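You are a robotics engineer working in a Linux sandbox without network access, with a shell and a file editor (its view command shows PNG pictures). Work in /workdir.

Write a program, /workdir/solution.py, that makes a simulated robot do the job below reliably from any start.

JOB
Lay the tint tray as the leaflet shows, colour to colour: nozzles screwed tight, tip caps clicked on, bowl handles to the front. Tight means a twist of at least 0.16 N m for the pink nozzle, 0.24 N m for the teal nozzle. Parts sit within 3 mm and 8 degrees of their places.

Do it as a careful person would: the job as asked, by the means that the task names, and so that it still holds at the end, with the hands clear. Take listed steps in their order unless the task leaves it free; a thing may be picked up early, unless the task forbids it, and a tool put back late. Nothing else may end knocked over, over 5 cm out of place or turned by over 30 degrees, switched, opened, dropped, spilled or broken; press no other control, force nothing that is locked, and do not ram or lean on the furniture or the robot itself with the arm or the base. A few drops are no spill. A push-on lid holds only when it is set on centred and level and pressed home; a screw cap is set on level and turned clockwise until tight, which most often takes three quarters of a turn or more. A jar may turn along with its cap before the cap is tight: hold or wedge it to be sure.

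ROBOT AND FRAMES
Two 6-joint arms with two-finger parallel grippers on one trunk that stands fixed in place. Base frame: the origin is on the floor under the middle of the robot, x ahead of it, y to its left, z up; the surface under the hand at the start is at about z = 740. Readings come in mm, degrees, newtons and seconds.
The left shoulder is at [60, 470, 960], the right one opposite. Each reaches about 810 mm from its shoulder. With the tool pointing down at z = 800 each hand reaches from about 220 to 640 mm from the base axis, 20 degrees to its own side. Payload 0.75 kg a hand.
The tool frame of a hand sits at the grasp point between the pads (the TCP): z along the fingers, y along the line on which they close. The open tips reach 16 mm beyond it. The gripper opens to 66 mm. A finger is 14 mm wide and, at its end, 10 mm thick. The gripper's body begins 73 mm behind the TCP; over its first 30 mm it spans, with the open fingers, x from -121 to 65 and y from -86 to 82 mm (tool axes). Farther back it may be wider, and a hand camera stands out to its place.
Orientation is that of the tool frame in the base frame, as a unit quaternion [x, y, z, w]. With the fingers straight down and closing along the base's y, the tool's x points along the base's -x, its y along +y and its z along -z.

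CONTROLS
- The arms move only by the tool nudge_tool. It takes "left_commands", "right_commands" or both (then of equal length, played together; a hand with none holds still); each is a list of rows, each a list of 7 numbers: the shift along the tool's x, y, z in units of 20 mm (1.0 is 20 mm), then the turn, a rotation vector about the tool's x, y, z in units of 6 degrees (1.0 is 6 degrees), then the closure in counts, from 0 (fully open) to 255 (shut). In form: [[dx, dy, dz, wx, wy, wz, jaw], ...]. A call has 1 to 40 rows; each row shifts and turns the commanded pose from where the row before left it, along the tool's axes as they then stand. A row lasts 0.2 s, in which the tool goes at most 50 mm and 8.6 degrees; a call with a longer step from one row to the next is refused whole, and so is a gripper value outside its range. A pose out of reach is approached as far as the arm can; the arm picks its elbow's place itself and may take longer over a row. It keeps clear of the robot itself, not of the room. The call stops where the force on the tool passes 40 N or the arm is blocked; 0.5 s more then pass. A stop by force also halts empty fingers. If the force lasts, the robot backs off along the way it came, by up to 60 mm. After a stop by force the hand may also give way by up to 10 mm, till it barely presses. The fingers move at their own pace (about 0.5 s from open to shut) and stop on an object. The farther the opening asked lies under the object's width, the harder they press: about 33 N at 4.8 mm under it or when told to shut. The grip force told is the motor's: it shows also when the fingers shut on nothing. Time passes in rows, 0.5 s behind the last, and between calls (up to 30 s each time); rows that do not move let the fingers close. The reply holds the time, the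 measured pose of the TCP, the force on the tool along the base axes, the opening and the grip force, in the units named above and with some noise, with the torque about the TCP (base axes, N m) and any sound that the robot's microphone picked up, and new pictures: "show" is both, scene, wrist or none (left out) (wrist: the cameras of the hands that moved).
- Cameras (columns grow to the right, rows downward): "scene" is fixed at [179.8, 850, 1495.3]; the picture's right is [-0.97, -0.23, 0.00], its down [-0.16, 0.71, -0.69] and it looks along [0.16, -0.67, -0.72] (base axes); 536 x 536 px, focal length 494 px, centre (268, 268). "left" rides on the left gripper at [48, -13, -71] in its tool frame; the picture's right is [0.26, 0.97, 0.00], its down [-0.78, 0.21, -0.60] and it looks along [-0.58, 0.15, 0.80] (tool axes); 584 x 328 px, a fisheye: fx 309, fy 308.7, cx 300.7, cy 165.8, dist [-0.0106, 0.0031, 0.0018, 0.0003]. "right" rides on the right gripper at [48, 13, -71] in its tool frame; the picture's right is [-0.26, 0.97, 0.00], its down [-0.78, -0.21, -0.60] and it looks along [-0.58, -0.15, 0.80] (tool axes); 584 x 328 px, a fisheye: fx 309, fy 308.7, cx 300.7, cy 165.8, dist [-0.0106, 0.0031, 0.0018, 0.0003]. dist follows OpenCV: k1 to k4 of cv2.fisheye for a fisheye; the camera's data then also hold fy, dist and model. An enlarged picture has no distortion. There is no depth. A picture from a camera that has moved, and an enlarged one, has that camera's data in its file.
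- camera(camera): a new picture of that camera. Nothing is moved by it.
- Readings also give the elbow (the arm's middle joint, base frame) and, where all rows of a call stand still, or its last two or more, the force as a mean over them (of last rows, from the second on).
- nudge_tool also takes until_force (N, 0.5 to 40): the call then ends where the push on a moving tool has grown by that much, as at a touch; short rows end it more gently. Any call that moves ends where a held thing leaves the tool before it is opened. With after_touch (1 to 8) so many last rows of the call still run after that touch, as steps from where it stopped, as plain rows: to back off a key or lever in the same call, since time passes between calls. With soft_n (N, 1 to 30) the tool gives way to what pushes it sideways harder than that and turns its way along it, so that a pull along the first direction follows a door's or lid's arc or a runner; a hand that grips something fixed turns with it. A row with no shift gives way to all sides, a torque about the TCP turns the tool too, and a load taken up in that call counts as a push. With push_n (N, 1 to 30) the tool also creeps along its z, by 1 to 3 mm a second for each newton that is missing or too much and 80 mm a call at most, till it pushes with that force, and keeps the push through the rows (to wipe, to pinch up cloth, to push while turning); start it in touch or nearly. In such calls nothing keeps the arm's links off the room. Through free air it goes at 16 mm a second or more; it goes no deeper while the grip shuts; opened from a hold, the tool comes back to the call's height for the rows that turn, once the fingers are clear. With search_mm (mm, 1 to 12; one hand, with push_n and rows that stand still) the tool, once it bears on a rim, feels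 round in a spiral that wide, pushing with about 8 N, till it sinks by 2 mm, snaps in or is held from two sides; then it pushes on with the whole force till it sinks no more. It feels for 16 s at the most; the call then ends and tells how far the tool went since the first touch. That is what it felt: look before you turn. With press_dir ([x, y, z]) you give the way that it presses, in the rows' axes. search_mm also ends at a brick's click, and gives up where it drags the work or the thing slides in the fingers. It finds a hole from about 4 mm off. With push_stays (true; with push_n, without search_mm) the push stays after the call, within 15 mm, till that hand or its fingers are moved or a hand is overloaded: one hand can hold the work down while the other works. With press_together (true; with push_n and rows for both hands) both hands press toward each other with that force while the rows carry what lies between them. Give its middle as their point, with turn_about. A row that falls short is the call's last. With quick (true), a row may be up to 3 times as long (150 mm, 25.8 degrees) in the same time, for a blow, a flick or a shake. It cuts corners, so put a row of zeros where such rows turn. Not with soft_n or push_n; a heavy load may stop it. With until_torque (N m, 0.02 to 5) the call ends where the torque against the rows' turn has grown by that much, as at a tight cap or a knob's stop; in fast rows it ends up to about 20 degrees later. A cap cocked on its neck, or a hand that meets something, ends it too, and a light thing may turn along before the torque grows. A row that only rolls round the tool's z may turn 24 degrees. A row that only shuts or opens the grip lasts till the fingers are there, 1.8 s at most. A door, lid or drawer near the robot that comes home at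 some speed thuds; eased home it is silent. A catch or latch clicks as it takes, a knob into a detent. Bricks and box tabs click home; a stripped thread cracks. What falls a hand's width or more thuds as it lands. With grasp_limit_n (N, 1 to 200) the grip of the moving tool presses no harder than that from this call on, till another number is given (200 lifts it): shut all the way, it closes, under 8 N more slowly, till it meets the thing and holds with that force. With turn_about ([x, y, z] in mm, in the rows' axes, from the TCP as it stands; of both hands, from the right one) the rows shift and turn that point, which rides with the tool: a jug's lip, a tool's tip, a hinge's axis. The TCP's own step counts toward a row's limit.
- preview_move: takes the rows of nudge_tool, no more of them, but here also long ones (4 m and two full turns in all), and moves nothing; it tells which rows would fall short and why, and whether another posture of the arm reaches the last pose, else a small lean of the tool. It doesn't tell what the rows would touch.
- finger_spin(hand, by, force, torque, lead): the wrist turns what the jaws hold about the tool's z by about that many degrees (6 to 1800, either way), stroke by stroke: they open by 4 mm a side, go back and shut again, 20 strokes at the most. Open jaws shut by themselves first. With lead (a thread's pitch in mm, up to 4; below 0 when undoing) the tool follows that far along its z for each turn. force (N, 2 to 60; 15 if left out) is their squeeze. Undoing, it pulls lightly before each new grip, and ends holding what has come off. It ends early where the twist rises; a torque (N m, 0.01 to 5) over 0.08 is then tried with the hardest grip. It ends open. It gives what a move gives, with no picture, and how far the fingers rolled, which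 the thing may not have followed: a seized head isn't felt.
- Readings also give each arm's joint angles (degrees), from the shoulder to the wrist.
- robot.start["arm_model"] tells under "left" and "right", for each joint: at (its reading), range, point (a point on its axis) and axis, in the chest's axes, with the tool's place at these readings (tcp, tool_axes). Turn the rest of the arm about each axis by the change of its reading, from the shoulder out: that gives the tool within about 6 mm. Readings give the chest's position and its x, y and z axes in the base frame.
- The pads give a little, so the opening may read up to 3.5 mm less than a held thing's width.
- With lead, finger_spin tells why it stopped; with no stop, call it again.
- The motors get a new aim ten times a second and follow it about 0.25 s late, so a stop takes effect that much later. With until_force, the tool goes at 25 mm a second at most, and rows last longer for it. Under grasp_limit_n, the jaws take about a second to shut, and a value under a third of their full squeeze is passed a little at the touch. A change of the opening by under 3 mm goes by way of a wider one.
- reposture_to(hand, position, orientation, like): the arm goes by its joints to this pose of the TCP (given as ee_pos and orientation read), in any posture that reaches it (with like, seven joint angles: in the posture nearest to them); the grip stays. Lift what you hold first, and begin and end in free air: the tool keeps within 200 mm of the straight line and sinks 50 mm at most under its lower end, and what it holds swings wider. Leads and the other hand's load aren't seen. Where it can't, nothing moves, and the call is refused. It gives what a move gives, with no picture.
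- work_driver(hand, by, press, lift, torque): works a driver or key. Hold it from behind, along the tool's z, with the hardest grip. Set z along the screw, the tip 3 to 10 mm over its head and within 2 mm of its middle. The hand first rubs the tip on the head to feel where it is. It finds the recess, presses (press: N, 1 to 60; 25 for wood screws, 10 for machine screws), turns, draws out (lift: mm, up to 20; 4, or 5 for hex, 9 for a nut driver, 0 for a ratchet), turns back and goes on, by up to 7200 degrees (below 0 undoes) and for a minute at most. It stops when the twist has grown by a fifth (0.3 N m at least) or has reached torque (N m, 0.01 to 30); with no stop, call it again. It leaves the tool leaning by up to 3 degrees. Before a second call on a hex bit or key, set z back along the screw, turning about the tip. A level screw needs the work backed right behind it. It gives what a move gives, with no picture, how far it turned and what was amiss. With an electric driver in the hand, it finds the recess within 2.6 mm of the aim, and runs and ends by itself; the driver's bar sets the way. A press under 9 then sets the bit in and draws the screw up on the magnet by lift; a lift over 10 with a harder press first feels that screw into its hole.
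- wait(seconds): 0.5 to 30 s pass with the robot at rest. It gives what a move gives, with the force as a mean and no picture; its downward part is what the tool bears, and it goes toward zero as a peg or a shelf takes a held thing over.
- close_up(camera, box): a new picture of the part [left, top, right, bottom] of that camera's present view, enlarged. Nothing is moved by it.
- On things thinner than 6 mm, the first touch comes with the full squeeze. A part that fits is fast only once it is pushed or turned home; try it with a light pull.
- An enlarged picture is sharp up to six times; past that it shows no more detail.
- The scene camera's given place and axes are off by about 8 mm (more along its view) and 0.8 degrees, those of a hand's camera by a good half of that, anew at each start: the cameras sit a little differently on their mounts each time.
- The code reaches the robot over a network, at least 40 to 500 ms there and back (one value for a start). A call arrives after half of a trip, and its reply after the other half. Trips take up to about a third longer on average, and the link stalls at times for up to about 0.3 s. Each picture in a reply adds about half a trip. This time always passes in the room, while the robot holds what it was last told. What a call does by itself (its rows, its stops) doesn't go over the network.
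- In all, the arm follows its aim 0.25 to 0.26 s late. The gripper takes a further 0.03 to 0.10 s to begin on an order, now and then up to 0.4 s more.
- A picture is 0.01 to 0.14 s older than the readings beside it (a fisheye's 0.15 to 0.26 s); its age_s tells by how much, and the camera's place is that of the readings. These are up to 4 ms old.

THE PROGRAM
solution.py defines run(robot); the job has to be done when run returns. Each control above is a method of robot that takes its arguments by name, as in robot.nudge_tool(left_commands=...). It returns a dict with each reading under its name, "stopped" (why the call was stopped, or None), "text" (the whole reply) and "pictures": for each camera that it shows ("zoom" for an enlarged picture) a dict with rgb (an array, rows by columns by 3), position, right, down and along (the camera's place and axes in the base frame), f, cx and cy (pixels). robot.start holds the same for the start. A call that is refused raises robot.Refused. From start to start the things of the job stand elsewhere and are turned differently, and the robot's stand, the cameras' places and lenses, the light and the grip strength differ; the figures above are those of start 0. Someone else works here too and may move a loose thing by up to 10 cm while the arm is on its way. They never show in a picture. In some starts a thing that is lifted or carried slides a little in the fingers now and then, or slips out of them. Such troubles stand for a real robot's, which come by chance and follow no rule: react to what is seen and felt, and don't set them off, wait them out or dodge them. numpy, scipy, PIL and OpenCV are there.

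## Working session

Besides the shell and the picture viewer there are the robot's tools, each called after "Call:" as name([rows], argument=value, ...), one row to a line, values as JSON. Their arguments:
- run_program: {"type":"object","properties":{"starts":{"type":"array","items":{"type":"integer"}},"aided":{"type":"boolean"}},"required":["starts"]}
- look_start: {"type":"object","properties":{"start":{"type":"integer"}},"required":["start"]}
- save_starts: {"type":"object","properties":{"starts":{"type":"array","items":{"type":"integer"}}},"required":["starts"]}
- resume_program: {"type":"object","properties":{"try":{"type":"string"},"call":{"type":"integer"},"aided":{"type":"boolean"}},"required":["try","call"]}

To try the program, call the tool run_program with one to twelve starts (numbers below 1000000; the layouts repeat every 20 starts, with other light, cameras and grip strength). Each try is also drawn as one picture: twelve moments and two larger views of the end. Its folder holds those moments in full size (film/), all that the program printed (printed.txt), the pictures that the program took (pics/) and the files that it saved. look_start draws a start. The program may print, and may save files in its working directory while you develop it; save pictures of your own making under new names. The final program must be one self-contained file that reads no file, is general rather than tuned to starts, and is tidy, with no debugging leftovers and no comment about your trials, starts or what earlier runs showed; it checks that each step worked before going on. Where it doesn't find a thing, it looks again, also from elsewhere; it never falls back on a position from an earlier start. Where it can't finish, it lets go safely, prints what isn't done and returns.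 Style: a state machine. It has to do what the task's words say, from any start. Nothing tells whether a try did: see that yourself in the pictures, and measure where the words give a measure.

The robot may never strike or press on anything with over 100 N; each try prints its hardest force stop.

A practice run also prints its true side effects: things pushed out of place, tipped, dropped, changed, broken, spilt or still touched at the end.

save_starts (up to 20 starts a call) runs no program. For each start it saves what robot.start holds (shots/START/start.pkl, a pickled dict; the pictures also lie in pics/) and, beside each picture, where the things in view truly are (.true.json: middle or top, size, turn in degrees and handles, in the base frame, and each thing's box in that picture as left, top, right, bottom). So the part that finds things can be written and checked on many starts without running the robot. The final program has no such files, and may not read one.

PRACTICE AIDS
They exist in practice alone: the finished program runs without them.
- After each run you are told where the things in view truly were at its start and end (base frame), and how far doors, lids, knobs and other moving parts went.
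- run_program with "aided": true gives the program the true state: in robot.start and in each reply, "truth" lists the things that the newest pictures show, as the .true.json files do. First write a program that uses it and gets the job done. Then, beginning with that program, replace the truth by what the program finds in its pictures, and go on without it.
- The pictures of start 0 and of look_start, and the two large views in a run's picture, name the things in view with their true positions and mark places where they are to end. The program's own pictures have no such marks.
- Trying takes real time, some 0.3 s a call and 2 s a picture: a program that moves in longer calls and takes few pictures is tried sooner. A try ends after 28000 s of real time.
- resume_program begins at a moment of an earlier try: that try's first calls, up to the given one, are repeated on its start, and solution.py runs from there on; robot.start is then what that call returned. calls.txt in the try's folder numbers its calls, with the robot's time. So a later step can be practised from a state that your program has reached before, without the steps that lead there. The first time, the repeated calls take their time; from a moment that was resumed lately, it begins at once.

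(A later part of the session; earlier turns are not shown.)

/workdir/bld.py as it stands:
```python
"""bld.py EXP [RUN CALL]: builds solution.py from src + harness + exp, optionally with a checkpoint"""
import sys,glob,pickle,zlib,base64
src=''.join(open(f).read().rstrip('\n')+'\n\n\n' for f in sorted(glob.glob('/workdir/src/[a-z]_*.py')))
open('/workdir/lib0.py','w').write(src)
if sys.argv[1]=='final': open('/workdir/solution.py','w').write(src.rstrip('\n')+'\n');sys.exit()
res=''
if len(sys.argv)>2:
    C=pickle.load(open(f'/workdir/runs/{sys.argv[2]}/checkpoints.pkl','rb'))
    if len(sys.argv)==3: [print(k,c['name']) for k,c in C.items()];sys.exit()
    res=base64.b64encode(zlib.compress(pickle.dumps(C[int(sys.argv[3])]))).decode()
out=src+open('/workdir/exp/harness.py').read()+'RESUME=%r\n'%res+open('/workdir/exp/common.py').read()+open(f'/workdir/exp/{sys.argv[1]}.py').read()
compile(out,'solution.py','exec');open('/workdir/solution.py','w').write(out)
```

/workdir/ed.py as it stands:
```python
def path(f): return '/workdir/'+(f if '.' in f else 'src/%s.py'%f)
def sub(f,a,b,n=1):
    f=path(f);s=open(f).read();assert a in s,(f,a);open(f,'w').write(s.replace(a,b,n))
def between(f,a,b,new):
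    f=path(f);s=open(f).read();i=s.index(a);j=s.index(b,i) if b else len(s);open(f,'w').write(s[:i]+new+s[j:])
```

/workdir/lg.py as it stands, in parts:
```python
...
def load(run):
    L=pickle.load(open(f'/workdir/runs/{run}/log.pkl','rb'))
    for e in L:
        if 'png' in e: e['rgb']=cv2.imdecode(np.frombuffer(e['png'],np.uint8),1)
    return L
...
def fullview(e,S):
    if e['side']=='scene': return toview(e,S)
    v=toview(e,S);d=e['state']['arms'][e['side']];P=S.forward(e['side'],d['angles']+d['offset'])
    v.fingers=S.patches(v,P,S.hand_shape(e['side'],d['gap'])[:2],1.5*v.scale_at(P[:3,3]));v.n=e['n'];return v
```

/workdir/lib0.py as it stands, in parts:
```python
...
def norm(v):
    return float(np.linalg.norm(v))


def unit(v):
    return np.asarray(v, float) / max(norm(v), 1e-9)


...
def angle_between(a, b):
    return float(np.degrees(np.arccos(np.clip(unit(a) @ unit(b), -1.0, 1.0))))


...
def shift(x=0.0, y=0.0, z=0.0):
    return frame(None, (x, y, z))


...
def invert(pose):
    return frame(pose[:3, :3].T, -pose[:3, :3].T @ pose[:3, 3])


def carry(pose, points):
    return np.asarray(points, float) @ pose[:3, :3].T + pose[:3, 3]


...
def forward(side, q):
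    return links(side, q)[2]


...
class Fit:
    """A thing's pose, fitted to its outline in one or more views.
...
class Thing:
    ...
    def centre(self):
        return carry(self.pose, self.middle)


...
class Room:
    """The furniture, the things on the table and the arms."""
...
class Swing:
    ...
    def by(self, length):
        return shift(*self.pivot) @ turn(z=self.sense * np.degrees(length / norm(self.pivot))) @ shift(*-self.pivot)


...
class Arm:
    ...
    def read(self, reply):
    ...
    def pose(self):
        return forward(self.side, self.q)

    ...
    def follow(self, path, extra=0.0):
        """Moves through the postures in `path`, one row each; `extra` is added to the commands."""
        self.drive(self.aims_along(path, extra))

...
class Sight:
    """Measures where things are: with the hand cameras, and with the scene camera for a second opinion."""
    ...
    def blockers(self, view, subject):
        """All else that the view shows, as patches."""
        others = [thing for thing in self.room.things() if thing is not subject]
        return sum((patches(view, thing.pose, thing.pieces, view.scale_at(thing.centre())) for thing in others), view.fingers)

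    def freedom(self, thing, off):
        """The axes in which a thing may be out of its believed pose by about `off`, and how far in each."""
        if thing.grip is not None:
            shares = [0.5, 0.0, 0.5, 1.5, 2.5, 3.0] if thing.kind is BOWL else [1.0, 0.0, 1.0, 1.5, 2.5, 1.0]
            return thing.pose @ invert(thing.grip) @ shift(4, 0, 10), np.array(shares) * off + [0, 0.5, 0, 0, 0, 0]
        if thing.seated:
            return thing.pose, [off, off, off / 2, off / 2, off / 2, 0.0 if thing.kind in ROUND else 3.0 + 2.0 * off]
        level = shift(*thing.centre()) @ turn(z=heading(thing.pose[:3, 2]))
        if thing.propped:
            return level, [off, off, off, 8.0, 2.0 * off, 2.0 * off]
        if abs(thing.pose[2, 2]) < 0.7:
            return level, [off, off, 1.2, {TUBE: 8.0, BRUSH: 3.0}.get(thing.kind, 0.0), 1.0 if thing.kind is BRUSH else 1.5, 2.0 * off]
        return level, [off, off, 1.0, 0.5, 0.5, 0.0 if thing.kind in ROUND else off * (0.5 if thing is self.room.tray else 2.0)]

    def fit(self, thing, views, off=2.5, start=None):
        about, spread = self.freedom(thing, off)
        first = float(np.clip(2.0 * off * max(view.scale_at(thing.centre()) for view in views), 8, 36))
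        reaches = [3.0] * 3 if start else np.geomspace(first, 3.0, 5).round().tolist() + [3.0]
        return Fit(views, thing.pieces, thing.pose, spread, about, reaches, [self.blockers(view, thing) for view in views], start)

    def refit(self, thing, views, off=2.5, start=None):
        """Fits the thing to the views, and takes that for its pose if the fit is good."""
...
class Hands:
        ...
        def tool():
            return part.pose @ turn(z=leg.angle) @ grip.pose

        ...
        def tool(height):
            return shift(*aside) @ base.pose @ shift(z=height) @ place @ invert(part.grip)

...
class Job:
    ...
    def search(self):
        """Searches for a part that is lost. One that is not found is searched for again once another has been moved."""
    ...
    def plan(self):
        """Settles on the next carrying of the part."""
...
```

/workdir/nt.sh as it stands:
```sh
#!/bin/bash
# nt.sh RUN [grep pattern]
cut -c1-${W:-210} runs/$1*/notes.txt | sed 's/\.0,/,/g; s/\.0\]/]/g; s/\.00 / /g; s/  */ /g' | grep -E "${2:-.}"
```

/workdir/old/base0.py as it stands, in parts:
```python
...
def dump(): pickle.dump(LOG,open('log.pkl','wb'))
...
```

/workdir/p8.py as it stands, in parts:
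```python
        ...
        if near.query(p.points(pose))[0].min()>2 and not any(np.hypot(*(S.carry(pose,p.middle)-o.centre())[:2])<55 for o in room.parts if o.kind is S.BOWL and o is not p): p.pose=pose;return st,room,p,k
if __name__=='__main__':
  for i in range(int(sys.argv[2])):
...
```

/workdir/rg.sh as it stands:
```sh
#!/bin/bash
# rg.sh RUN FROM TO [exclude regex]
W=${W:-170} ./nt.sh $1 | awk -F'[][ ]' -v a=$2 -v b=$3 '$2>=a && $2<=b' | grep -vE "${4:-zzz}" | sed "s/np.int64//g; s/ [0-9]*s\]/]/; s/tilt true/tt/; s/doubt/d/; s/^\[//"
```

```bash
cd /workdir && cat ck.py; sed -n 1,25p ov.py; sed -n 1,60p src/b_view.py; sed -n 94,101p src/c_shapes.py
```

```text
import pickle,numpy as np,lay
def room_at(S,run,call):
    C=pickle.load(open(f'/workdir/runs/{run}/checkpoints.pkl','rb'));k=max(k for k in C if k<=call);c=C[k]
    room=S.Room();room.corner=c['corner'];by={t.name:t for t in [room.tray,room.rest]+room.parts}
    for n,d in c['things'].items(): vars(by[n]).update(d)
    room.arms=[lay.A(S,'left'),lay.A(S,'right')]
    return room,by,c
"""ov.py OUT SIZE COLS RUN calls... RUN calls...: views with the fitted outlines (negative call: plain)"""
import sys,numpy as np,cv2,lib0 as S
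from lg import *
room=S.Room();by={t.name:t for t in [room.tray,room.rest]+room.parts};ims=[];want=[]
for a in sys.argv[4:]:
    if 'start' in a: L=load(a);continue
    n=int(a);want.append(n)
    e=next(e for e in L if e['tag']=='view' and e['n']==abs(n));v=fullview(e,S);im=v.rgb.copy()
    for k,d in e['state']['things'].items(): vars(by[k]).update(d)
    if n>0:
        for f in L:
            if f['tag']=='fit' and n in f['views']:
                t=by[f['name']];overlay(S,v,f['pose'],t.pieces,im,S.Sight.blockers(type("X",(),dict(room=room)),v,t))
    ims.append(im)
mont(ims,'pics/'+sys.argv[1]+'.png',int(sys.argv[3]),int(sys.argv[2]),want)
# ---------------------------------------------------------------- pictures and outlines

PINK, TEAL, DARK, PLAIN = 1, -1, 2, 0


def camera_pose(picture):
    axes = np.c_[picture["right"], picture["down"], picture["along"]]
    return frame(squared_up(axes), picture["position"])


class View:
    """A picture and the pose of the camera that took it."""

    def __init__(self, picture, pose=None):
        self.given = camera_pose(picture)
        self.pose = self.given if pose is None else pose
        self.focal = np.array([picture["f"], picture.get("fy", picture["f"])], float)
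        self.centre = np.array([picture["cx"], picture["cy"]], float)
        self.dist = picture["dist"] if picture.get("model") == "fisheye" else None
        self.doubt, self.fingers = 0.7, []
        self.rgb = picture["rgb"]
        self.size = np.array(self.rgb.shape[1::-1], float)
        colour = self.rgb.astype(np.float32)
        self.redness = colour[..., 0] - colour[..., 1]
        self.whiteness = np.ascontiguousarray(colour.min(axis=2))
        wooden = colour[..., 1] - colour[..., 2] > 0.25 * np.abs(self.redness)
        self.hue = self.redness / (np.maximum(colour[..., 0], colour[..., 1]) + 12.0) * ~wooden
        self.tint = np.clip((self.hue - 0.20) / 0.10, 0, 1) - np.clip((-self.hue - 0.30) / 0.12, 0, 1)

    def mask(self, colour):
        """Where the picture shows this colour: its clear patches and their paler seams."""
        clear = (self.hue * colour > {PINK: 0.32, TEAL: 0.42}[colour]).astype(np.uint8)
        seamed = cv2.dilate(clear, np.ones((5, 5), np.uint8)) * (self.hue * colour > {PINK: 0.18, TEAL: 0.26}[colour])
        return cv2.morphologyEx(seamed, cv2.MORPH_CLOSE, np.ones((5, 5), np.uint8))

    def pixels(self, local):
        """The pixels of points that are given in the camera's own axes."""
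        if self.dist is None:
            return self.centre + self.focal * local[..., :2] / np.maximum(local[..., 2:], 1e-3)
        radius = np.hypot(local[..., 0], local[..., 1]) + 1e-9
        angle = np.arctan2(radius, local[..., 2])
        bent = angle * np.polyval(np.r_[self.dist[::-1], 1.0], angle ** 2)
        return self.centre + self.focal * local[..., :2] * (bent / radius)[..., None]

    def project(self, points):
        return self.pixels(carry(invert(self.pose), points))

    def on_level(self, pixels, height):
        """The points at this height that an undistorted picture shows at these pixels."""
        flat = (np.atleast_2d(pixels) - self.centre) / self.focal
        rays = np.c_[flat, np.ones(len(flat))] @ self.pose[:3, :3].T
        return self.pose[:3, 3] + rays * ((height - self.pose[2, 3]) / np.minimum(rays[:, 2], -1e-3))[:, None]

    def inside(self, pixels, margin=3.0):
        return ((pixels > margin) & (pixels < self.size - margin)).all(axis=-1)

    def scale_at(self, point):
        """Pixels to the mm at this point."""
        return self.focal[0] / max(norm(point - self.pose[:3, 3]), 40.0)

    return [turned(colour, (35.5, 0), (35.5, 13)), turned(colour, (35.5, 13), (45.6, 27), (50.5, 40), (53.9, 51.6)),
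            block(colour, (53, 81.2), (-11.2, 11.2), (44.4, 51))]


def hand_shape(side, gap):
    pieces = []
    for way in (-1, 1):
        levels = [((-22, 20), 7, 28, -70), ((-31, 28), 6, 29, -42), ((-24, 18), 4, 24, -22), ((-1.5, 9), 0, 3, FINGERTIP)]
```

```bash
cd /workdir && export OMP_NUM_THREADS=1 && cat lg.py | head -30; cat > g1.py <<'E'
"""in-hand replays: g1.py -> episodes.pkl"""
import sys,glob,re,pickle,numpy as np
eps=[]
TN={'bottle':'banded bottle','tube':'tint tube','brush':'colour brush','bowl':'colour bowl','nozzle':'nozzle','tip cap':'tip cap'}
for r in sorted([f[:-8] for f in glob.glob('runs/03[4-7]*/log.pkl')]):
    L=pickle.load(open(r+'/log.pkl','rb'));cur=None
    V={e['n']:e for e in L if e['tag']=='view'}
    for l in open(r+'/notes.txt'):
        n=re.match(r'\[(\d+) ',l)
        if not n: continue
        n=int(n[1])
        m=re.search(r"PLAN (pink|teal) ([a-z ]+) \[\('(\w+)', (\d+).*?(F|array)",l)
        if m: cur=dict(run=r[5:],name=m[1]+' '+m[2],side=m[3],g=int(m[4]),views=[],on=False,hops=[]) if m[2] in('nozzle','tip cap') and m[5]=='F' else None
        if not cur: continue
        if '] gap' in l and not cur['on'] and not cur['hops']: cur['on']=True
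        if cur['on'] and 'fit '+cur['name'] in l and n in V: cur['views'].append(V[n])
        m=re.search(r'HOP.*height (\S+)',l)
        if m:
            if cur['on'] and cur['views']:
                base=cur['name'][:5]+('bottle' if 'nozzle' in cur['name'] else 'nozzle');k=cur['views'][-1]['n']
                cur['base']=base;cur['basefit']=next((e for e in L if e['tag']=='fit' and e['name']==base and e['views']==[k]),None);eps.append(cur)
            cur['on']=False;cur['hops'].append(float(m[1]))
pickle.dump(eps,open('eps.pkl','wb'));print(len(eps))
E
python g1.py; ls -la eps.pkl
```

```text
import pickle,cv2,numpy as np,sys
def load(run):
    L=pickle.load(open(f'/workdir/runs/{run}/log.pkl','rb'))
    for e in L:
        if 'png' in e: e['rgb']=cv2.imdecode(np.frombuffer(e['png'],np.uint8),1)
    return L
def mont(ims,out,n=3,size=None,labels=None):
    ims=[i if size is None else cv2.resize(i,(size,int(size*i.shape[0]/i.shape[1])),interpolation=cv2.INTER_AREA) for i in ims]
    h=max(i.shape[0] for i in ims);w=max(i.shape[1] for i in ims)
    M=np.zeros((h*((len(ims)+n-1)//n),w*n,3),np.uint8)
    for k,i in enumerate(ims):
        i=i.copy()
        if labels: cv2.putText(i,str(labels[k]),(4,16),0,0.5,(255,255,0),1)
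        M[k//n*h:k//n*h+i.shape[0],k%n*w:k%n*w+i.shape[1]]=i
    cv2.imwrite(out,M[...,::-1])
def toview(e,S):
    p=e['pose'];v=S.View(dict(rgb=e['rgb'],position=p[:3,3],right=p[:3,0],down=p[:3,1],along=p[:3,2],f=e['f'],cx=e['c'][0],cy=e['c'][1]))
    return v
def rectify(v,o,ex,ey,xr,yr,s,grid=10):
    X,Y=np.meshgrid(np.arange(xr[0],xr[1],1/s)+.5/s,np.arange(yr[1],yr[0],-1/s)-.5/s)
    P=np.array(o,float)+X[...,None]*np.array(ex)+Y[...,None]*np.array(ey)
    p=(v.project(P)-.5).astype(np.float32);im=cv2.remap(v.rgb,p[...,0],p[...,1],cv2.INTER_CUBIC)
    if grid:
        ov=im.copy()
        for x in range(int(np.ceil(xr[0]/grid))*grid,int(xr[1]),grid):
            c=int((x-xr[0])*s);cv2.line(ov,(c,0),(c,im.shape[0]),(0,0,255),1);cv2.putText(im,str(x),(c+2,im.shape[0]-4),0,.35,(0,0,255),1);cv2.putText(ov,str(x),(c+2,im.shape[0]-4),0,.35,(0,0,255),1)
        for y in range(int(np.ceil(yr[0]/grid))*grid,int(yr[1]),grid):
            c=int((yr[1]-y)*s);cv2.line(ov,(0,c),(im.shape[1],c),(0,0,255),1);cv2.putText(im,str(y),(2,c-2),0,.35,(0,0,255),1);cv2.putText(ov,str(y),(2,c-2),0,.35,(0,0,255),1)
        im=cv2.addWeighted(im,.65,ov,.35,0)
    return im
63
-rw-r--r-- 1 agent agent 108918492 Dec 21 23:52 eps.pkl
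```

```bash
cd /workdir && export OMP_NUM_THREADS=1 && grep -n -A8 "def fullview" lg.py; cat > g2.py <<'E'
import sys,pickle,numpy as np,cv2,lib0 as S
from lg import *
np.set_printoptions(precision=1,suppress=True,linewidth=170)
eps=pickle.load(open('eps.pkl','rb'));room=S.Room();by={t.name:t for t in [room.tray,room.rest]+room.parts}
sight=S.Sight.__new__(S.Sight);sight.room=room
TN={'bottle':'banded bottle','nozzle':'nozzle','tip cap':'tip cap'}
def replay(ep,follow):
    part=by[ep['name']];grip=None;sups=[]
    for e in ep['views']:
        if 'rgb' not in e: e['rgb']=cv2.imdecode(np.frombuffer(e['png'],np.uint8),1)
        v=fullview(e,S)
        for k,d in e['state']['things'].items(): vars(by[k]).update(d)
        A=e['state']['arms'][ep['side']];tool=S.forward(ep['side'],A['angles']+A['offset'])
        if grip is None: g0=grip=part.grip
        part.grip=grip;part.pose=tool@grip;part.fresh=not sups
        f=follow(part,v);grip=part.grip;sups.append(f.support)
    T=e['truth'];tn=T.get(ep['name'][:5]+TN[ep['name'][5:]]);tb=T.get(ep['base'][:5]+TN[ep['base'][5:]]);bf=ep['basefit'];err=np.full(3,np.nan);dt=np.nan
    if tn and tb and bf:
        B=bf['pose'] if bf['count']>=10 and bf['support']>=.4 else bf['before']
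        ray=S.unit((part.pose[:3,3]-v.pose[:3,3])*[1,1,0]);R=np.array([ray,np.cross(S.UP,ray),S.UP])
        err=R@((part.centre()-tn['centre'])-(S.carry(B,by[ep['base']].middle)-tb['centre']));dt=S.angle_between(part.pose[:3,2],S.UP)-tn['tilt']
    for e in ep['views']: e.pop('rgb',None)
    return np.array(sups),err,dt,S.carry(grip,part.middle)-S.carry(g0,part.middle),S.angle_between(grip[:3,2],g0[:3,2])
if __name__=='__main__':
  def free(part,v):
    about=part.pose@S.invert(part.grip)@S.shift(4,0,10)
    f=S.Fit([v],part.pieces,part.pose,[.5,2.5,.5,1,1,1],about,(16,11,8,5,3,3),[sight.blockers(v,part)])
    if f.good and part.fresh or f.support>.6: part.grip=part.grip@S.invert(part.pose)@f.pose;part.pose=f.pose
    return f
  for ep in eps:
    if sys.argv[1] in ep['name']:
        a=replay(ep,sight.follow_grip);b=replay(ep,free)
        print(ep['run'][2:3]+ep['run'][9:],ep['side'][0]+str(ep['g']),len(ep['hops']),'|',*['%.2f %.2f'%(x[0][0],x[0][-1])+' err '+str(x[1])+' dt %.0f'%x[2]+' mv '+str(x[3])+' |' for x in (a,b)])
E
python g2.py cap
```

```text
41:def fullview(e,S):
42-    if e['side']=='scene': return toview(e,S)
43-    v=toview(e,S);d=e['state']['arms'][e['side']];P=S.forward(e['side'],d['angles']+d['offset'])
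44-    v.fingers=S.patches(v,P,S.hand_shape(e['side'],d['gap'])[:2],1.5*v.scale_at(P[:3,3]));v.n=e['n'];return v
540 l2 1 | 0.30 0.90 err [ 0.7  0.3 -1.6] dt -0 mv [-0.6  0.3 -0.4] | 0.91 0.93 err [ 1.1  0.4 -1.8] dt 1 mv [-0.9  0.5 -0.1] |
540 l3 1 | 0.36 0.86 err [ 1.6  1.  -1.5] dt -1 mv [-0.6  0.6 -0.4] | 0.67 0.86 err [ 1.7  1.  -1.5] dt -1 mv [-0.7  0.5 -0.3] |
543 r3 1 | 0.12 0.77 err [ 1.3 -0.1 -1.4] dt -0 mv [-0.3  1.2 -0.1] | 0.46 0.77 err [ 1.5 -0.1 -1.5] dt -0 mv [-0.4  1.2  0.1] |
543 r4 2 | 0.11 0.06 err [ 2.  -1.5 -3.2] dt -0 mv [0. 0. 0.] | 0.25 0.33 err [ 2.  -1.5 -3.2] dt -0 mv [0. 0. 0.] |
549 l2 1 | 0.59 0.86 err [ 1.2 -0.  -1.6] dt -0 mv [0.8 0.2 0.4] | 0.87 0.86 err [ 1.3 -0.  -1.8] dt 0 mv [0.8 0.2 0.6] |
549 l2 1 | 0.73 0.89 err [ 1.  -0.3 -1.1] dt -1 mv [-0.1  0.  -0. ] | 0.73 0.89 err [ 1.  -0.4 -1.1] dt 0 mv [-0.2 -0.   0.1] |
553 r3 1 | 0.14 0.33 err [ 0.6  1.3 -3.1] dt 0 mv [0. 0. 0.] | 0.53 0.43 err [ 1.6 -0.  -2. ] dt 0 mv [-1.2 -1.6 -0.6] |
553 r4 1 | 0.62 0.69 err [ 2.2 -0.2 -1. ] dt -1 mv [ 0.3 -1.7 -0. ] | 0.79 0.72 err [ 2.  -0.3 -0.9] dt -0 mv [ 0.4 -1.7 -0.2] |
642 r0 1 | 0.54 0.75 err [ 1.6  0.2 -1.5] dt 0 mv [ 0.5 -0.3  0.3] | 0.65 0.75 err [ 1.6  0.2 -1.6] dt 0 mv [ 0.5 -0.3  0.4] |
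642 r3 1 | 0.53 0.77 err [ 2.3  1.  -2.5] dt -5 mv [-0.3 -0.1  0.8] | 0.38 0.73 err [ 1.6  0.4 -2.2] dt -0 mv [ 0.1 -0.6  0.1] |
644 l1 1 | 0.58 0.50 err [ 0.3 -0.1 -2. ] dt 0 mv [0.5 0.5 0.3] | 0.70 0.50 err [ 0.4  0.1 -2.1] dt 0 mv [0.5 0.7 0.4] |
644 l3 1 | 0.65 0.58 err [ 1.6 -1.1 -1.2] dt -1 mv [-0.2  0.7 -0. ] | 0.68 0.56 err [ 1.7 -1.  -1.2] dt -1 mv [-0.3  0.8  0. ] |
655 l2 1 | 0.55 0.69 err [ 0.4 -0.2 -1.1] dt 0 mv [-0.3 -0.7 -0.1] | 0.69 0.77 err [ 0.5 -0.2 -1.2] dt 1 mv [-0.3 -0.7 -0. ] |
655 r4 1 | 0.37 0.72 err [ 2.4 -0.7 -2.2] dt -0 mv [ 0.4 -1.4  0.2] | 0.45 0.72 err [ 2.5 -0.7 -2.3] dt -1 mv [ 0.3 -1.4  0.4] |
660 l2 1 | 0.55 0.67 err [ 1.   0.7 -1.4] dt -0 mv [-0.3 -0.6 -0.1] | 0.50 0.67 err [ 1.1  0.7 -1.5] dt 0 mv [-0.4 -0.5  0. ] |
660 l2 1 | 0.38 0.67 err [ 1.3 -0.4 -2. ] dt -0 mv [ 0.1 -0.5  0.1] | 0.38 0.68 err [ 1.3 -0.4 -2. ] dt -0 mv [ 0.1 -0.5  0.2] |
667 r4 1 | 0.22 0.56 err [-1.3  0.4 -0.6] dt -6 mv [ 2.2 -1.3 -3.7] | 0.48 0.71 err [ 3.  -0.2 -1.7] dt 1 mv [ 0.1 -2.4 -0. ] |
667 l4 1 | 0.00 0.44 err [ 1.  -0.1 -0.8] dt -0 mv [-1.7 -0.4  3.7] | 0.40 0.42 err [-2.4  0.1  0.6] dt 1 mv [ 0.1 -0.6  0.4] |
672 r3 1 | 0.36 0.62 err [ 4.  -1.1 -4.5] dt -7 mv [-0.9  1.5  3. ] | 0.76 0.82 err [ 1.4 -0.2 -2.9] dt 0 mv [0.4 2.7 0.3] |
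672 l2 1 | 0.56 0.58 err [ 0.1  0.4 -0.2] dt -0 mv [-0.7  0.  -0.3] | 0.62 0.56 err [ 0.2  0.6 -0.2] dt -0 mv [-0.7  0.2 -0.3] |
727 r4 1 | 0.28 0.51 err [ 2.7 -0.1 -1.9] dt -0 mv [-0.3 -1.  -0.2] | 0.38 0.51 err [ 2.7 -0.5 -2. ] dt -0 mv [-0.3 -1.4 -0.1] |
727 l2 1 | 0.27 0.25 err [-0.6  1.  -1.3] dt -0 mv [0. 0. 0.] | 0.55 0.59 err [-0.1  0.1 -0.7] dt -1 mv [-0.8 -0.8 -0.3] |
735 l2 1 | 0.59 0.67 err [ 0.7 -0.6 -1.3] dt 0 mv [ 0.5 -0.1  0.3] | 0.62 0.67 err [ 0.7 -0.6 -1.3] dt 1 mv [ 0.5 -0.1  0.4] |
735 r4 1 | 0.29 0.67 err [ 1.  -0.2 -0.8] dt -0 mv [ 0.3 -1.1  0.1] | 0.51 0.66 err [ 1.1 -0.2 -0.8] dt -1 mv [ 0.2 -1.1  0.3] |
750 l1 1 | 0.96 0.75 err [ 1.2 -0.6 -2.4] dt -0 mv [-0.1 -0.2 -0. ] | 0.96 0.68 err [ 1.2 -0.6 -2.5] dt -0 mv [-0.2 -0.2  0.1] |
750 l4 1 | 0.29 0.63 err [ 1.  -0.4 -0.9] dt 0 mv [-0.7 -0.  -0.3] | 0.60 0.65 err [ 1.  -0.4 -0.9] dt 0 mv [-0.7 -0.  -0.3] |
751 l0 1 | 0.84 0.68 err [ 1.2 -1.3  0.2] dt -1 mv [ 0.1 -0.6  0.1] | 0.88 0.68 err [ 1.2 -1.4  0.1] dt -0 mv [ 0.  -0.7  0.3] |
751 r4 2 | 0.33 0.62 err [-2.9  1.2  0.2] dt -11 mv [ 1.6 -1.4 -6. ] | 0.15 0.64 err [ 3.1  0.2 -1.2] dt -0 mv [-1.1 -3.2 -0.8] |
751 r0 11 | 0.62 0.92 err [-1.2 -1.4  6.4] dt -4 mv [ 3.6 -1.1 -6.1] | 0.79 1.00 err [ 0.4 -1.7 -0.6] dt -0 mv [ 0.1 -2.5  0. ] |
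758 r4 1 | 0.36 0.59 err [ 2.2  0.1 -1.8] dt -1 mv [-0.7  1.  -0.3] | 0.51 0.60 err [ 2.3  0.3 -1.6] dt -1 mv [-0.9  1.2 -0.3] |
758 r5 1 | 0.88 0.62 err [ 2.4 -1.1 -1.3] dt -0 mv [0.  1.1 0. ] | 0.91 0.62 err [ 2.3 -1.1 -1.3] dt -0 mv [ 0.   1.1 -0. ] |
```

```bash
cd /workdir && export OMP_NUM_THREADS=1 && cp -r src src_ctx11 && python - <<'E'
from ed import *
sub('h_sight','np.array(shares) * off + [0, 0.5, 0, 0, 0, 0]','np.array(shares) * off + [0, 2.5, 0, 0, 0, 0]')
E
python bld.py z1 && cat > g3.py <<'E'
from g2 import *
def B(part,view):
    self=sight
    starts=[self.fit(part,[view],off) for off in (1.0,2.5,6.0)]
    still=max((self.fit(part,[view],0.25,s) for s in starts[:2]),key=lambda f:f.count)
    slid=max((self.fit(part,[view],4.0,s) for s in starts[1:]),key=lambda f:f.count)
    far=slid.count>1.25*still.count+4 and slid.support>0.55
    return self.refit(part,[view],4.0 if far else 0.25,start=slid if far else still)
for kind in sys.argv[1:]:
  R=[]
  for ep in eps:
    if kind in ep['name']:
        a=replay(ep,sight.follow_grip);b=replay(ep,B);R.append([np.r_[x[0][-1],x[1],x[2]] for x in (a,b)])
        if kind=='nozzle' or abs(a[2]-b[2])>1.5 or S.norm(a[1]-b[1])>.8: print(ep['run'][2:3]+ep['run'][9:],ep['side'][0]+str(ep['g']),len(ep['hops']),'|',*['%.2f %.2f'%(x[0][0],x[0][-1])+' err '+str(x[1])+' dt %.0f'%x[2]+' mv '+str(x[3])+' |' for x in (a,b)])
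  print(kind,np.nanmean(R,axis=0),np.nanstd(R,axis=0))
E
python g3.py cap nozzle
```

```text
540 l2 1 | 0.22 0.93 err [ 0.8  0.3 -1.6] dt -0 mv [-0.7  0.4 -0.4] | 0.90 0.88 err [ 2.   0.4 -2.6] dt 1 mv [-1.6  0.7  0.9] |
543 r4 2 | 0.28 0.30 err [ 2.  -1.5 -3.2] dt -0 mv [0. 0. 0.] | 0.81 0.71 err [ 3.7 -0.  -2.4] dt -1 mv [-2.   1.3  0.6] |
553 r3 1 | 0.12 0.29 err [ 0.6  1.3 -3.1] dt 0 mv [0. 0. 0.] | 0.56 0.44 err [ 2.3 -0.1 -2.3] dt 6 mv [-1.7 -1.8  0. ] |
642 r3 1 | 0.53 0.74 err [ 2.1  1.1 -2.3] dt -6 mv [-0.2  0.   0.5] | 0.38 0.70 err [ 1.6  0.3 -2.2] dt 0 mv [ 0.2 -0.7  0.1] |
727 l2 1 | 0.31 0.43 err [-0.6 -0.2 -1. ] dt -0 mv [-0.3 -1.2 -0.2] | 0.29 0.62 err [ 1.8  0.  -2.4] dt -0 mv [-2.1 -0.6  1.8] |
751 r4 2 | 0.53 0.58 err [ 2.   0.9 -0.9] dt -3 mv [-0.7 -2.4 -1.6] | 0.21 0.66 err [ 2.   0.3 -1. ] dt -1 mv [-0.6 -3.  -1.7] |
758 r4 1 | 0.40 0.60 err [ 2.2  0.1 -1.8] dt -1 mv [-0.7  1.  -0.3] | 0.65 0.54 err [ 2.7  0.  -2. ] dt 0 mv [-1.   0.8  0.2] |
cap [[ 0.7  1.2 -0.2 -1.4 -0.5]
 [ 0.7  1.5 -0.2 -1.5  0.1]] [[0.2 1.1 0.7 0.9 1.1]
 [0.1 1.1 0.5 0.8 1.2]]
540 l0 1 | 0.30 1.00 err [-0.5 -1.  -1.7] dt 0 mv [1.1 0.3 0.8] | 0.89 1.00 err [-0.4 -1.  -2.1] dt 0 mv [1.  0.3 1.1] |
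540 l3 6 | 0.67 0.81 err [ 1.1  0.2 -0.5] dt -1 mv [-0.7  0.3 -0.1] | 0.66 0.81 err [ 1.1  0.2 -0.5] dt -1 mv [-0.7  0.3 -0.1] |
543 r0 1 | 0.59 0.23 err [-0.2  0.6  3.4] dt 0 mv [0.6 1.6 0.4] | 0.91 0.85 err [-0.7  0.3  1.4] dt -1 mv [0.7 1.5 2.4] |
543 r4 1 | 0.72 0.75 err [ 1.1  0.  -0.9] dt -0 mv [0.6 1.3 0.1] | 0.72 0.75 err [ 1.1  0.  -0.9] dt -0 mv [0.6 1.3 0.1] |
549 l0 1 | 0.86 0.92 err [-0.2 -0.3 -1. ] dt -0 mv [0.3 0.1 0.1] | 0.86 0.92 err [-0.2 -0.3 -1. ] dt -0 mv [0.3 0.1 0.1] |
549 r5 2 | 0.53 0.79 err [ 2.6  0.2 -0.7] dt 0 mv [-0.1  0.   0.1] | 0.53 0.79 err [ 2.6  0.2 -0.7] dt 0 mv [-0.1  0.   0.1] |
553 r4 1 | 0.83 0.89 err [ 0.9  0.5 -0.7] dt -1 mv [-0.5 -1.4 -0.4] | 0.83 0.89 err [ 0.9  0.5 -0.7] dt -1 mv [-0.5 -1.4 -0.4] |
553 r4 1 | 0.59 0.78 err [ 0.9  0.1 -0.8] dt 0 mv [ 0.2 -1.3 -0.1] | 0.59 0.77 err [ 0.9  0.1 -0.8] dt 0 mv [ 0.2 -1.3 -0.1] |
642 r0 11 | 0.75 0.94 err [-0.4  0.1 -0.2] dt 1 mv [ 0.2 -0.1  0.1] | 0.79 0.91 err [-0.4  0.1 -0.2] dt 0 mv [ 0.2 -0.1  0. ] |
642 r3 2 | 0.67 0.76 err [ 1.   0.1 -0.9] dt 0 mv [-0.1 -0.1  0.1] | 0.67 0.76 err [ 1.   0.1 -0.9] dt 0 mv [-0.1 -0.1  0.1] |
644 l0 1 | 0.87 0.98 err [-0.3  0.2 -1.2] dt 1 mv [0.6 0.6 0.4] | 0.87 0.98 err [-0.3  0.2 -1.2] dt 0 mv [0.6 0.6 0.4] |
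644 l7 1 | 0.87 0.74 err [ 0.5 -0.4 -0.4] dt -4 mv [ 0.4  0.6 -0.4] | 0.87 0.74 err [ 0.5 -0.4 -0.4] dt -4 mv [ 0.4  0.6 -0.4] |
655 l4 2 | 0.84 0.77 err [-0.2  0.8 -0.5] dt 0 mv [-0.2 -0.6  0. ] | 0.84 0.77 err [-0.2  0.8 -0.5] dt 0 mv [-0.2 -0.6  0. ] |
655 l2 4 | 0.54 0.79 err [-0.3  0.1 -0.1] dt 0 mv [-1.2 -0.9 -0.4] | 0.88 0.81 err [ 0.6  0.1 -0.8] dt 0 mv [-1.8 -0.7  0.6] |
660 l0 1 | 1.00 0.98 err [ 0.2 -1.1 -0.9] dt -0 mv [ 0.3 -0.7  0.2] | 1.00 0.98 err [ 0.2 -1.1 -0.9] dt -0 mv [ 0.3 -0.7  0.2] |
660 l4 5 | 0.33 0.85 err [ 0.8 -0.7 -0.7] dt -0 mv [-1.  -0.5 -0.4] | 0.24 0.85 err [ 0.8 -0.7 -0.6] dt -0 mv [-1.  -0.5 -0.5] |
667 r3 4 | 0.54 0.69 err [ 1.1  0.3 -0.2] dt -0 mv [-0.3 -2.1 -0.2] | 0.54 0.69 err [ 1.1  0.3 -0.2] dt -0 mv [-0.3 -2.1 -0.2] |
667 l0 3 | 0.64 0.80 err [-0.4 -0.8  0.2] dt -1 mv [ 0.9 -0.6  0.8] | 0.89 0.80 err [-0.5 -0.8  0.2] dt -0 mv [ 1.  -0.6  0.8] |
672 r4 1 | 0.56 0.85 err [ 1.7 -0.2 -0.4] dt -0 mv [-0.6  2.7 -0.2] | 0.56 0.85 err [ 1.7 -0.2 -0.4] dt -0 mv [-0.6  2.7 -0.2] |
672 l14 2 | 0.71 0.82 err [-1.  -0.2 -1.1] dt -2 mv [-0.9 -0.2 -0.1] | 0.71 0.82 err [-1.  -0.2 -1.1] dt -2 mv [-0.9 -0.2 -0.1] |
727 r3 3 | 0.61 0.76 err [ 0.8 -0.1 -0.8] dt 0 mv [ 1.8 -1.   3.2] | 0.63 0.76 err [ 0.8 -0.1 -0.8] dt 0 mv [ 1.8 -1.   3.2] |
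727 r5 1 | 0.96 0.76 err [ 1.2  1.1 -0.7] dt -1 mv [ 0.5 -0.8  0.2] | 0.96 0.76 err [ 1.2  1.1 -0.7] dt -1 mv [ 0.5 -0.8  0.2] |
735 r4 1 | 0.53 0.84 err [ 0.4  0.3 -0.6] dt -0 mv [ 0.3 -1.   0.3] | 0.52 0.83 err [ 0.4  0.3 -0.6] dt -0 mv [ 0.3 -1.   0.3] |
735 l4 5 | 0.89 0.82 err [ 0.5 -0.2 -1.1] dt -1 mv [-0.7 -0.3  0.2] | 0.88 0.83 err [ 0.5 -0.2 -1.1] dt -1 mv [-0.7 -0.3  0.2] |
737 l4 5 | 0.41 0.91 err [ 1.7 -0.4 -1. ] dt 0 mv [-1.3  0.2 -0.9] | 0.79 0.91 err [ 1.5 -0.4 -0.9] dt 0 mv [-1.1  0.2 -1.1] |
737 r5 11 | 0.51 0.41 err [-0.6 -0.1  0.5] dt -4 mv [ 1.3 -0.7  0.4] | 0.51 0.66 err [ 1.7 -0.1 -1. ] dt -1 mv [ 0.9 -1.   3.1] |
750 l0 4 | 0.89 1.00 err [-0.9 -1.7 -0.9] dt -0 mv [-0.  -0.2  0.1] | 0.89 1.00 err [-0.9 -1.7 -0.9] dt -0 mv [-0.  -0.2  0.1] |
750 l4 1 | 0.66 0.82 err [-0.2  0.1 -0.6] dt 0 mv [ 1.2 -0.2  0.4] | 0.66 0.82 err [-0.2  0.1 -0.6] dt 0 mv [ 1.2 -0.2  0.4] |
751 l1 1 | 0.90 0.79 err [ 0.6 -0.8 -0.4] dt 0 mv [ 0.1 -0.6  3.4] | 0.90 0.81 err [ 0.6 -0.8 -0.4] dt 0 mv [ 0.1 -0.6  3.4] |
751 r4 1 | 0.49 0.75 err [ 1.1  0.5 -0.7] dt 0 mv [-0.8 -2.6 -0.4] | 0.47 0.75 err [ 1.1  0.5 -0.7] dt 0 mv [-0.8 -2.7 -0.4] |
758 r4 6 | 0.76 0.75 err [ 0.6  0.5 -0.3] dt 0 mv [0.3 1.4 0.1] | 0.76 0.75 err [ 0.6  0.5 -0.3] dt 0 mv [0.3 1.4 0.2] |
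758 l1 1 | 0.88 0.88 err [ 0.8  0.8 -0.9] dt 0 mv [-0.3  0.  -0.1] | 0.88 0.88 err [ 0.8  0.8 -0.9] dt 0 mv [-0.3  0.  -0.1] |
nozzle [[ 0.8  0.5 -0.  -0.5 -0.3]
 [ 0.8  0.5 -0.  -0.7 -0.2]] [[0.2 0.8 0.6 0.8 1.1]
 [0.1 0.8 0.6 0.5 0.8]]
```

```bash
cd /workdir && export OMP_NUM_THREADS=1; ./rg.sh 037_start37 558 600 'cand|weak' | cut -c1-150 | head -14; python - <<'E'
import glob,re,collections,numpy as np
big=[];n=0;den=collections.Counter();tot=collections.Counter()
for f in sorted(glob.glob('runs/03[4-7]_*/notes.txt')):
    L=open(f).read().split('\n');plan=None;held=False
    for i,l in enumerate(L):
        m=re.search(r"PLAN (pink|teal) ([a-z ]+) \[\('(\w+)', (\d+)",l)
        if m: plan=m[1]+' '+m[2];g=m[3][0]+m[4]
        m=re.search(r'\] miss \[(.*?)\]',l)
        if m and i+1<len(L) and '] gap' in L[i+1]:
            v=np.array(m[1].split(),float);n+=1;held=True
            if np.linalg.norm(v)>2.5: big.append((f[7:8]+f[14:16],plan,g,v.round(1).tolist(),L[i+1].split()[-1],next((x.split('] ')[1][:40] for x in L[i+2:] if re.search('TROUBLE|placed|screwed',x)),'')))
        if 'placed' in l or 'screwed' in l or 'HOP' in l or 'SCREW' in l: held=False
        if held and plan and 'fit '+plan in l: tot[plan[5:]]+=1;den[plan[5:]]+='DENIED' in l
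print(n,tot,den)
for b in big: print(*b)
E
```

```text
558] HOP -1 -1 height 12.76
560] TROUBLE the teal nozzle does not go into its place
560] STATE recover teal nozzle
568] fit tray OK n [122 79 144] sup 0.62 moved [-0.24 2.4 0.62] 0.2deg d 1.4 err [ 1.66 2.36 -0.4 ] tt 0 mine 0.1
568] fit pink bottle OK n [ 8 16 6] sup 0.79 moved [ 0.17 0.11 -0.1 ] 0.4deg d 2.9 err [ 2. 2.5 -0.58] tt 0 mine 0.5
568] fit teal bottle DENIED n [0 0 3] sup 0.03 moved [ 0.43 -1.37 -0.24] 0.4deg d 3.5 err [0.58 2.75 0.74] tt 0 mine 0.4
568] fit pink nozzle OK n [19 16 14] sup 0.94 moved [0.88 0.86 0.63] 0.4deg d 2.2 err [ 2.04 3.41 -0.2 ] tt 0 mine 0.4
568] fit pink tip cap OK n [16 19 0] sup 1 moved [-0.49 -0.1 -0.12] 0.0deg d 2.1 err [ 3.94 3.11 -0.39] tt 0 mine 0.2
568] fit teal tip cap OK n [10 0 0] sup 0.71 moved [ 0.35 -0.38 0.03] 0.0deg d 2.9 err [ 5.36 3.49 -0.21] tt 0 mine 0.1
568] fit teal tube OK n [ 0 13 0] sup 1 moved [0.98 0.04 0.11] 1.0deg d 3.4 err [5.29 3.29 0.31] tt 94 mine 94.9
568] fit pink brush DENIED n [4 6 6] sup 0.21 moved [0.28 0.48 0.22] 0.9deg d 4.3 err [2.09 0.13 0.28] tt 90 mine 89.8
568] fit teal brush OK n [18 9 11] sup 0.54 moved [-0.93 1.48 0.18] 0.6deg d 3.4 err [2.12 4.46 0.45] tt 90 mine 90.0
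568] fit pink bowl OK n [ 0 11 31] sup 0.98 moved [1.32 0.76 0.17] 0.2deg d 3.0 err [-0.03 4.96 -0.65] tt 0 mine 0.2
568] fit teal bowl OK n [ 0 0 14] sup 0.78 moved [-0.06 0.54 0.09] 0.1deg d 3.2 err [-0.08 3.34 -0.36] tt 0 mine 0.3
361 Counter({'brush': 326, 'tube': 296, 'bottle': 254, 'nozzle': 199, 'bowl': 145, 'tip cap': 144}) Counter({'tip cap': 16, 'bowl': 9, 'nozzle': 3, 'tube': 3, 'bottle': 1, 'brush': 0})
430 pink bottle l25 [1.5, -0.9, 3.4] 0.00 TROUBLE the fingers did not close on the
432 teal brush l40 [-1.4, 1.3, -4.3] 5.90 placed teal brush False 43.14
552 pink brush l10 [-1.6, -0.3, -2.8] 5.60 TROUBLE the pink brush is not seen where
552 teal brush l41 [-1.1, 0.5, -2.8] 5.90 placed teal brush False -11.00
644 teal brush l0 [-4.6, -0.4, -8.0] 10.70 TROUBLE the fingers did not close on the
655 pink tube l15 [-1.2, 1.8, -3.6] 31.60 placed pink tube True 2.54
660 pink tube l48 [-3.0, -0.4, -3.1] 16.60 placed pink tube False 41.62
660 teal brush l13 [-1.4, 0.4, -2.0] 5.20 placed teal brush True 0.75
672 pink brush l10 [-0.9, 0.7, -3.3] 5.70 placed pink brush False 10.78
672 teal brush l41 [-0.9, 0.8, -3.5] 5.50 placed teal brush False -22.57
672 pink tube l14 [-3.6, 2.2, -6.7] 30.60 placed pink tube True -1.26
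672 teal tube r17 [2.7, -3.6, -4.3] 28.70 placed teal tube True -1.37
672 teal brush l13 [-3.0, -1.3, -1.4] 5.40 placed teal brush True -2.93
727 pink brush l10 [-0.7, -0.6, -2.4] 5.50 placed pink brush False -11.03
727 teal brush l39 [-4.3, 1.5, -13.4] 0.00 TROUBLE the fingers did not close on the
750 pink tube l58 [-1.8, 0.4, -2.2] 25.80 TROUBLE the left arm was stopped: stoppe
750 pink tube l52 [-5.3, -0.9, -3.4] 15.60 TROUBLE the left arm was stopped: stoppe
750 pink tube l47 [-3.6, -0.5, -4.4] 22.70 TROUBLE the fingers did not close on the
750 pink tube l57 [-4.0, 0.5, -4.7] 27.60 placed pink tube False -15.56
750 teal tube l0 [3.0, 3.1, -6.8] 28.80 placed teal tube False -46.16
751 teal bottle l2 [2.0, -1.0, 2.8] 43.00 placed teal bottle True 0.00
751 pink bottle l0 [-1.2, 1.0, -6.4] 42.60 placed pink bottle True 0.00
751 pink bottle l6 [-0.2, 1.2, -2.6] 40.90 TROUBLE the left arm was stopped: stoppe
758 pink tube l1 [-1.3, 1.5, -5.8] 28.20 placed pink tube True 1.05
758 teal tube r13 [2.4, -2.9, -4.3] 31.30 placed teal tube True -1.36
```

```bash
cd /workdir && cat st.py; cat src/i_find.py | sed -n '/^class Finder/,$p'; cat exp/z1.py exp/common.py | head -40
```

```text
import sys,re,glob
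for f in sorted(glob.glob(f'runs/{sys.argv[1]}*/notes.txt')):
    out=[];cur=None
    for l in open(f):
        m=re.match(r'\[(\d+) (\d+)s\] *(.*)',l)
        if not m: continue
        n,t,x=int(m[1]),int(m[2]),m[3]
        if x.startswith('PLAN'):
            g=re.search(r"\('(\w)\w+', (\d+), ",x);w=x.split()
            cur=[w[1][0]+w[2][:3]+':'+(g[1]+g[2] if g else 'NONE')+('' if re.search(r"^[^()]*\([^()]*\(?[^()]*\)?[^()]*'F'",x) else '~')+'@%d'%n];out.append(cur)
        elif cur is None: continue
        elif x.startswith('HOP'): cur.append('h%.0f'%float(x.split()[-1]))
        elif x.startswith('TROUBLE'): cur.append('T%d'%n)
        elif x.startswith('placed') and x.split()[-1]!='0.00': cur.append('%.0f°'%float(x.split()[-1]))
        elif 'twisted' in x: cur.append('w'+x.split()[1]+x.split()[2][0])
    print(f.split('/')[1][4:],' | '.join(' '.join(c) for c in out))
class Finder:
    """Finds parts wherever they stand or lie, by their colours in several views."""

    def __init__(self, room, sight):
        self.room, self.sight = room, sight
        self.hints = {}

    def votes(self, part, poses, blobs):
        """The likeness in each view that has the part in sight, by view."""
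        found = {}
        for k, (pose, some) in enumerate(zip(poses, blobs)):
            local = carry(invert(some.view.pose) @ pose, part.middle)
            if local[2] > 60 and some.view.inside(some.view.pixels(local), 12.0):
                found[k] = some.likeness(coloured_pixels(some.view, pose, part.pieces))
        return {k: vote for k, vote in found.items() if vote is not None}

    def best_pose(self, part, blobs):
        """How surely the part is seen, from 0 to 1, and where."""
        rests = part.kind.rests
        if part.propped:
            middle = carry(rests[-1], part.middle)
            rests = [shift(*middle + UP * height) @ turn(y=pitch) @ shift(*-middle) @ rests[-1] for height in (8, 17) for pitch in (-12, 0, 12)]
        guesses = [(self.votes(part, [pose] * len(blobs), blobs), pose) for some in blobs for pose in some.guesses(part, self.room, rests)]
        tried, found = [], [(0.0, None)]
        for votes, pose in sorted(guesses, key=lambda guess: -sum(vote ** 2 - 0.1 for vote in guess[0].values())):
            ends = carry(pose, part.skin[[0, -1]] * ([0, 0, 1] if part.kind in ROUND else 1))
            if len(tried) == 5 or not votes or any(np.abs(ends - other).max() < 7 for other in tried):
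                continue
            tried.append(ends)
            chosen = sorted(votes, key=votes.get)[-4:]
            part.pose = pose
            fit = self.sight.fit(part, [blobs[k].view for k in chosen], 6.0 if part.propped else 4.0)
            part.pose = None
            poses = [fit.seen_in(chosen.index(k)) if k in chosen else fit.pose for k in range(len(blobs))]
            votes = sorted(self.votes(part, poses, blobs).values(), reverse=True)
            merit = 0.4 * np.mean((votes + [0.3, 0.3])[:2]) + 0.25 * np.mean(votes[:5] or [0.0]) + 0.35 * fit.support
            merit -= 2.0 * max(0.0, 0.6 - fit.support)
            found.append((merit + 0.07 * (fit.pose[2, 2] > 0.9) - 0.01 * abs(fit.x[2]) * (not part.propped), fit.pose))
            note('    cand', part.name, np.array(votes), 'sup %.2f' % fit.support, carry(fit.pose, part.middle), fit.pose[:3, 2])
        return max(found, key=lambda guess: guess[0])

    def find_seated(self, part, views):
        """Gives the part its pose if it is seen in its place, turned any way."""
        fits, part.seated, part.propped = [], True, False
        for spin in range(0, part.kind.period, 15):
            for height in (0, 5) if part.kind in (NOZZLE, CAP) else (0,):
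                part.pose = self.room.seat_of(part) @ shift(z=height) @ turn(z=spin)
                fits.append(self.sight.fit(part, views, 1.5))
        best = max(fits, key=lambda fit: fit.count)
        note('  seated?', part.name, best.count, best.support)
        part.seated = best.count >= 25 and best.support > 0.7
        part.pose = best.pose if part.seated else None

    def find(self, views, passes=PLAIN_PASSES):
        """Gives a pose to each part that lacks one and is seen in these views: first to those that are seen best."""
        for (wanted, propped), colour in itertools.product(passes, (PINK, TEAL)):
            blobs = None
            for part in reversed(self.room.parts):
                if part.pose is None and part.colour == colour:
                    blobs = blobs or [Blobs(view, colour, self.sight.blockers(view, None)) for view in views]
                    part.propped = propped
                    merit, pose = self.best_pose(part, blobs)
                    note('  find', part.name, wanted, merit)
                    if merit > wanted:
                        part.pose, part.fast, blobs = pose, False, None
                        self.hints.pop(part, None)
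                    elif merit > self.hints.get(part, [0.35])[0]:
                        self.hints[part] = merit, carry(pose, part.middle)

    def find_anyhow(self, views):
        """As find, but also for parts that are in their places or lie propped on an edge."""
        for likely in (True, False):
            for part in self.room.parts:
                if part.pose is None and part.fast == likely and self.room.base_of(part).pose is not None:
                    self.find_seated(part, views)
            self.find(views, PLAIN_PASSES if likely else ((0.72, True),))
def work(robot,c):
    job=Job(robot)
    if c: restore(job,c)
    job.run(job.get_ready if not c else job.choose)
def tr(*names):
    return ' | '.join('%s %s yaw %s tilt %s'%(n,DEV['truth'][n]['centre'],DEV['truth'][n].get('yaw'),DEV['truth'][n].get('tilt')) for n in names if n in DEV['truth'] and DEV['truth'][n]['call']==DEV['calls'])
def run(robot): harness(robot,work)
def dev_log(arm,part,*a):
    T=DEV['truth']
    if not T: return
    arm.look(part.points(),60);n,b=T[part.name],T[part.name[:5]+'banded bottle']
    note(*a,'tz %.2f F'%arm.torque[2],arm.force.round(),'noz',n['centre'],n['tilt'],'bot',b['yaw'],b['tilt'],'rel',wrap(n['yaw']-b['yaw']),'tray',T.get('tint tray',{}).get('centre'))

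def dev_sweep(arm,part,brush,length):
    if not DEV['truth']: return
    arm.robot.camera(camera='scene');note('swept',length,'tail',brush.pose[:3,3],tr(tname(part),tname(brush)))
```

```bash
cd /workdir && export OMP_NUM_THREADS=1 && python - <<'E'
import pickle
L=pickle.load(open('runs/037_start37/log.pkl','rb'))
print([e['n'] for e in L if e['tag']=='view' and 545<e['n']<570])
E
python ov.py t 400 3 037_start37 564 566 568 2>&1 | tail -1
```

```text
[548, 564, 566, 568]
```

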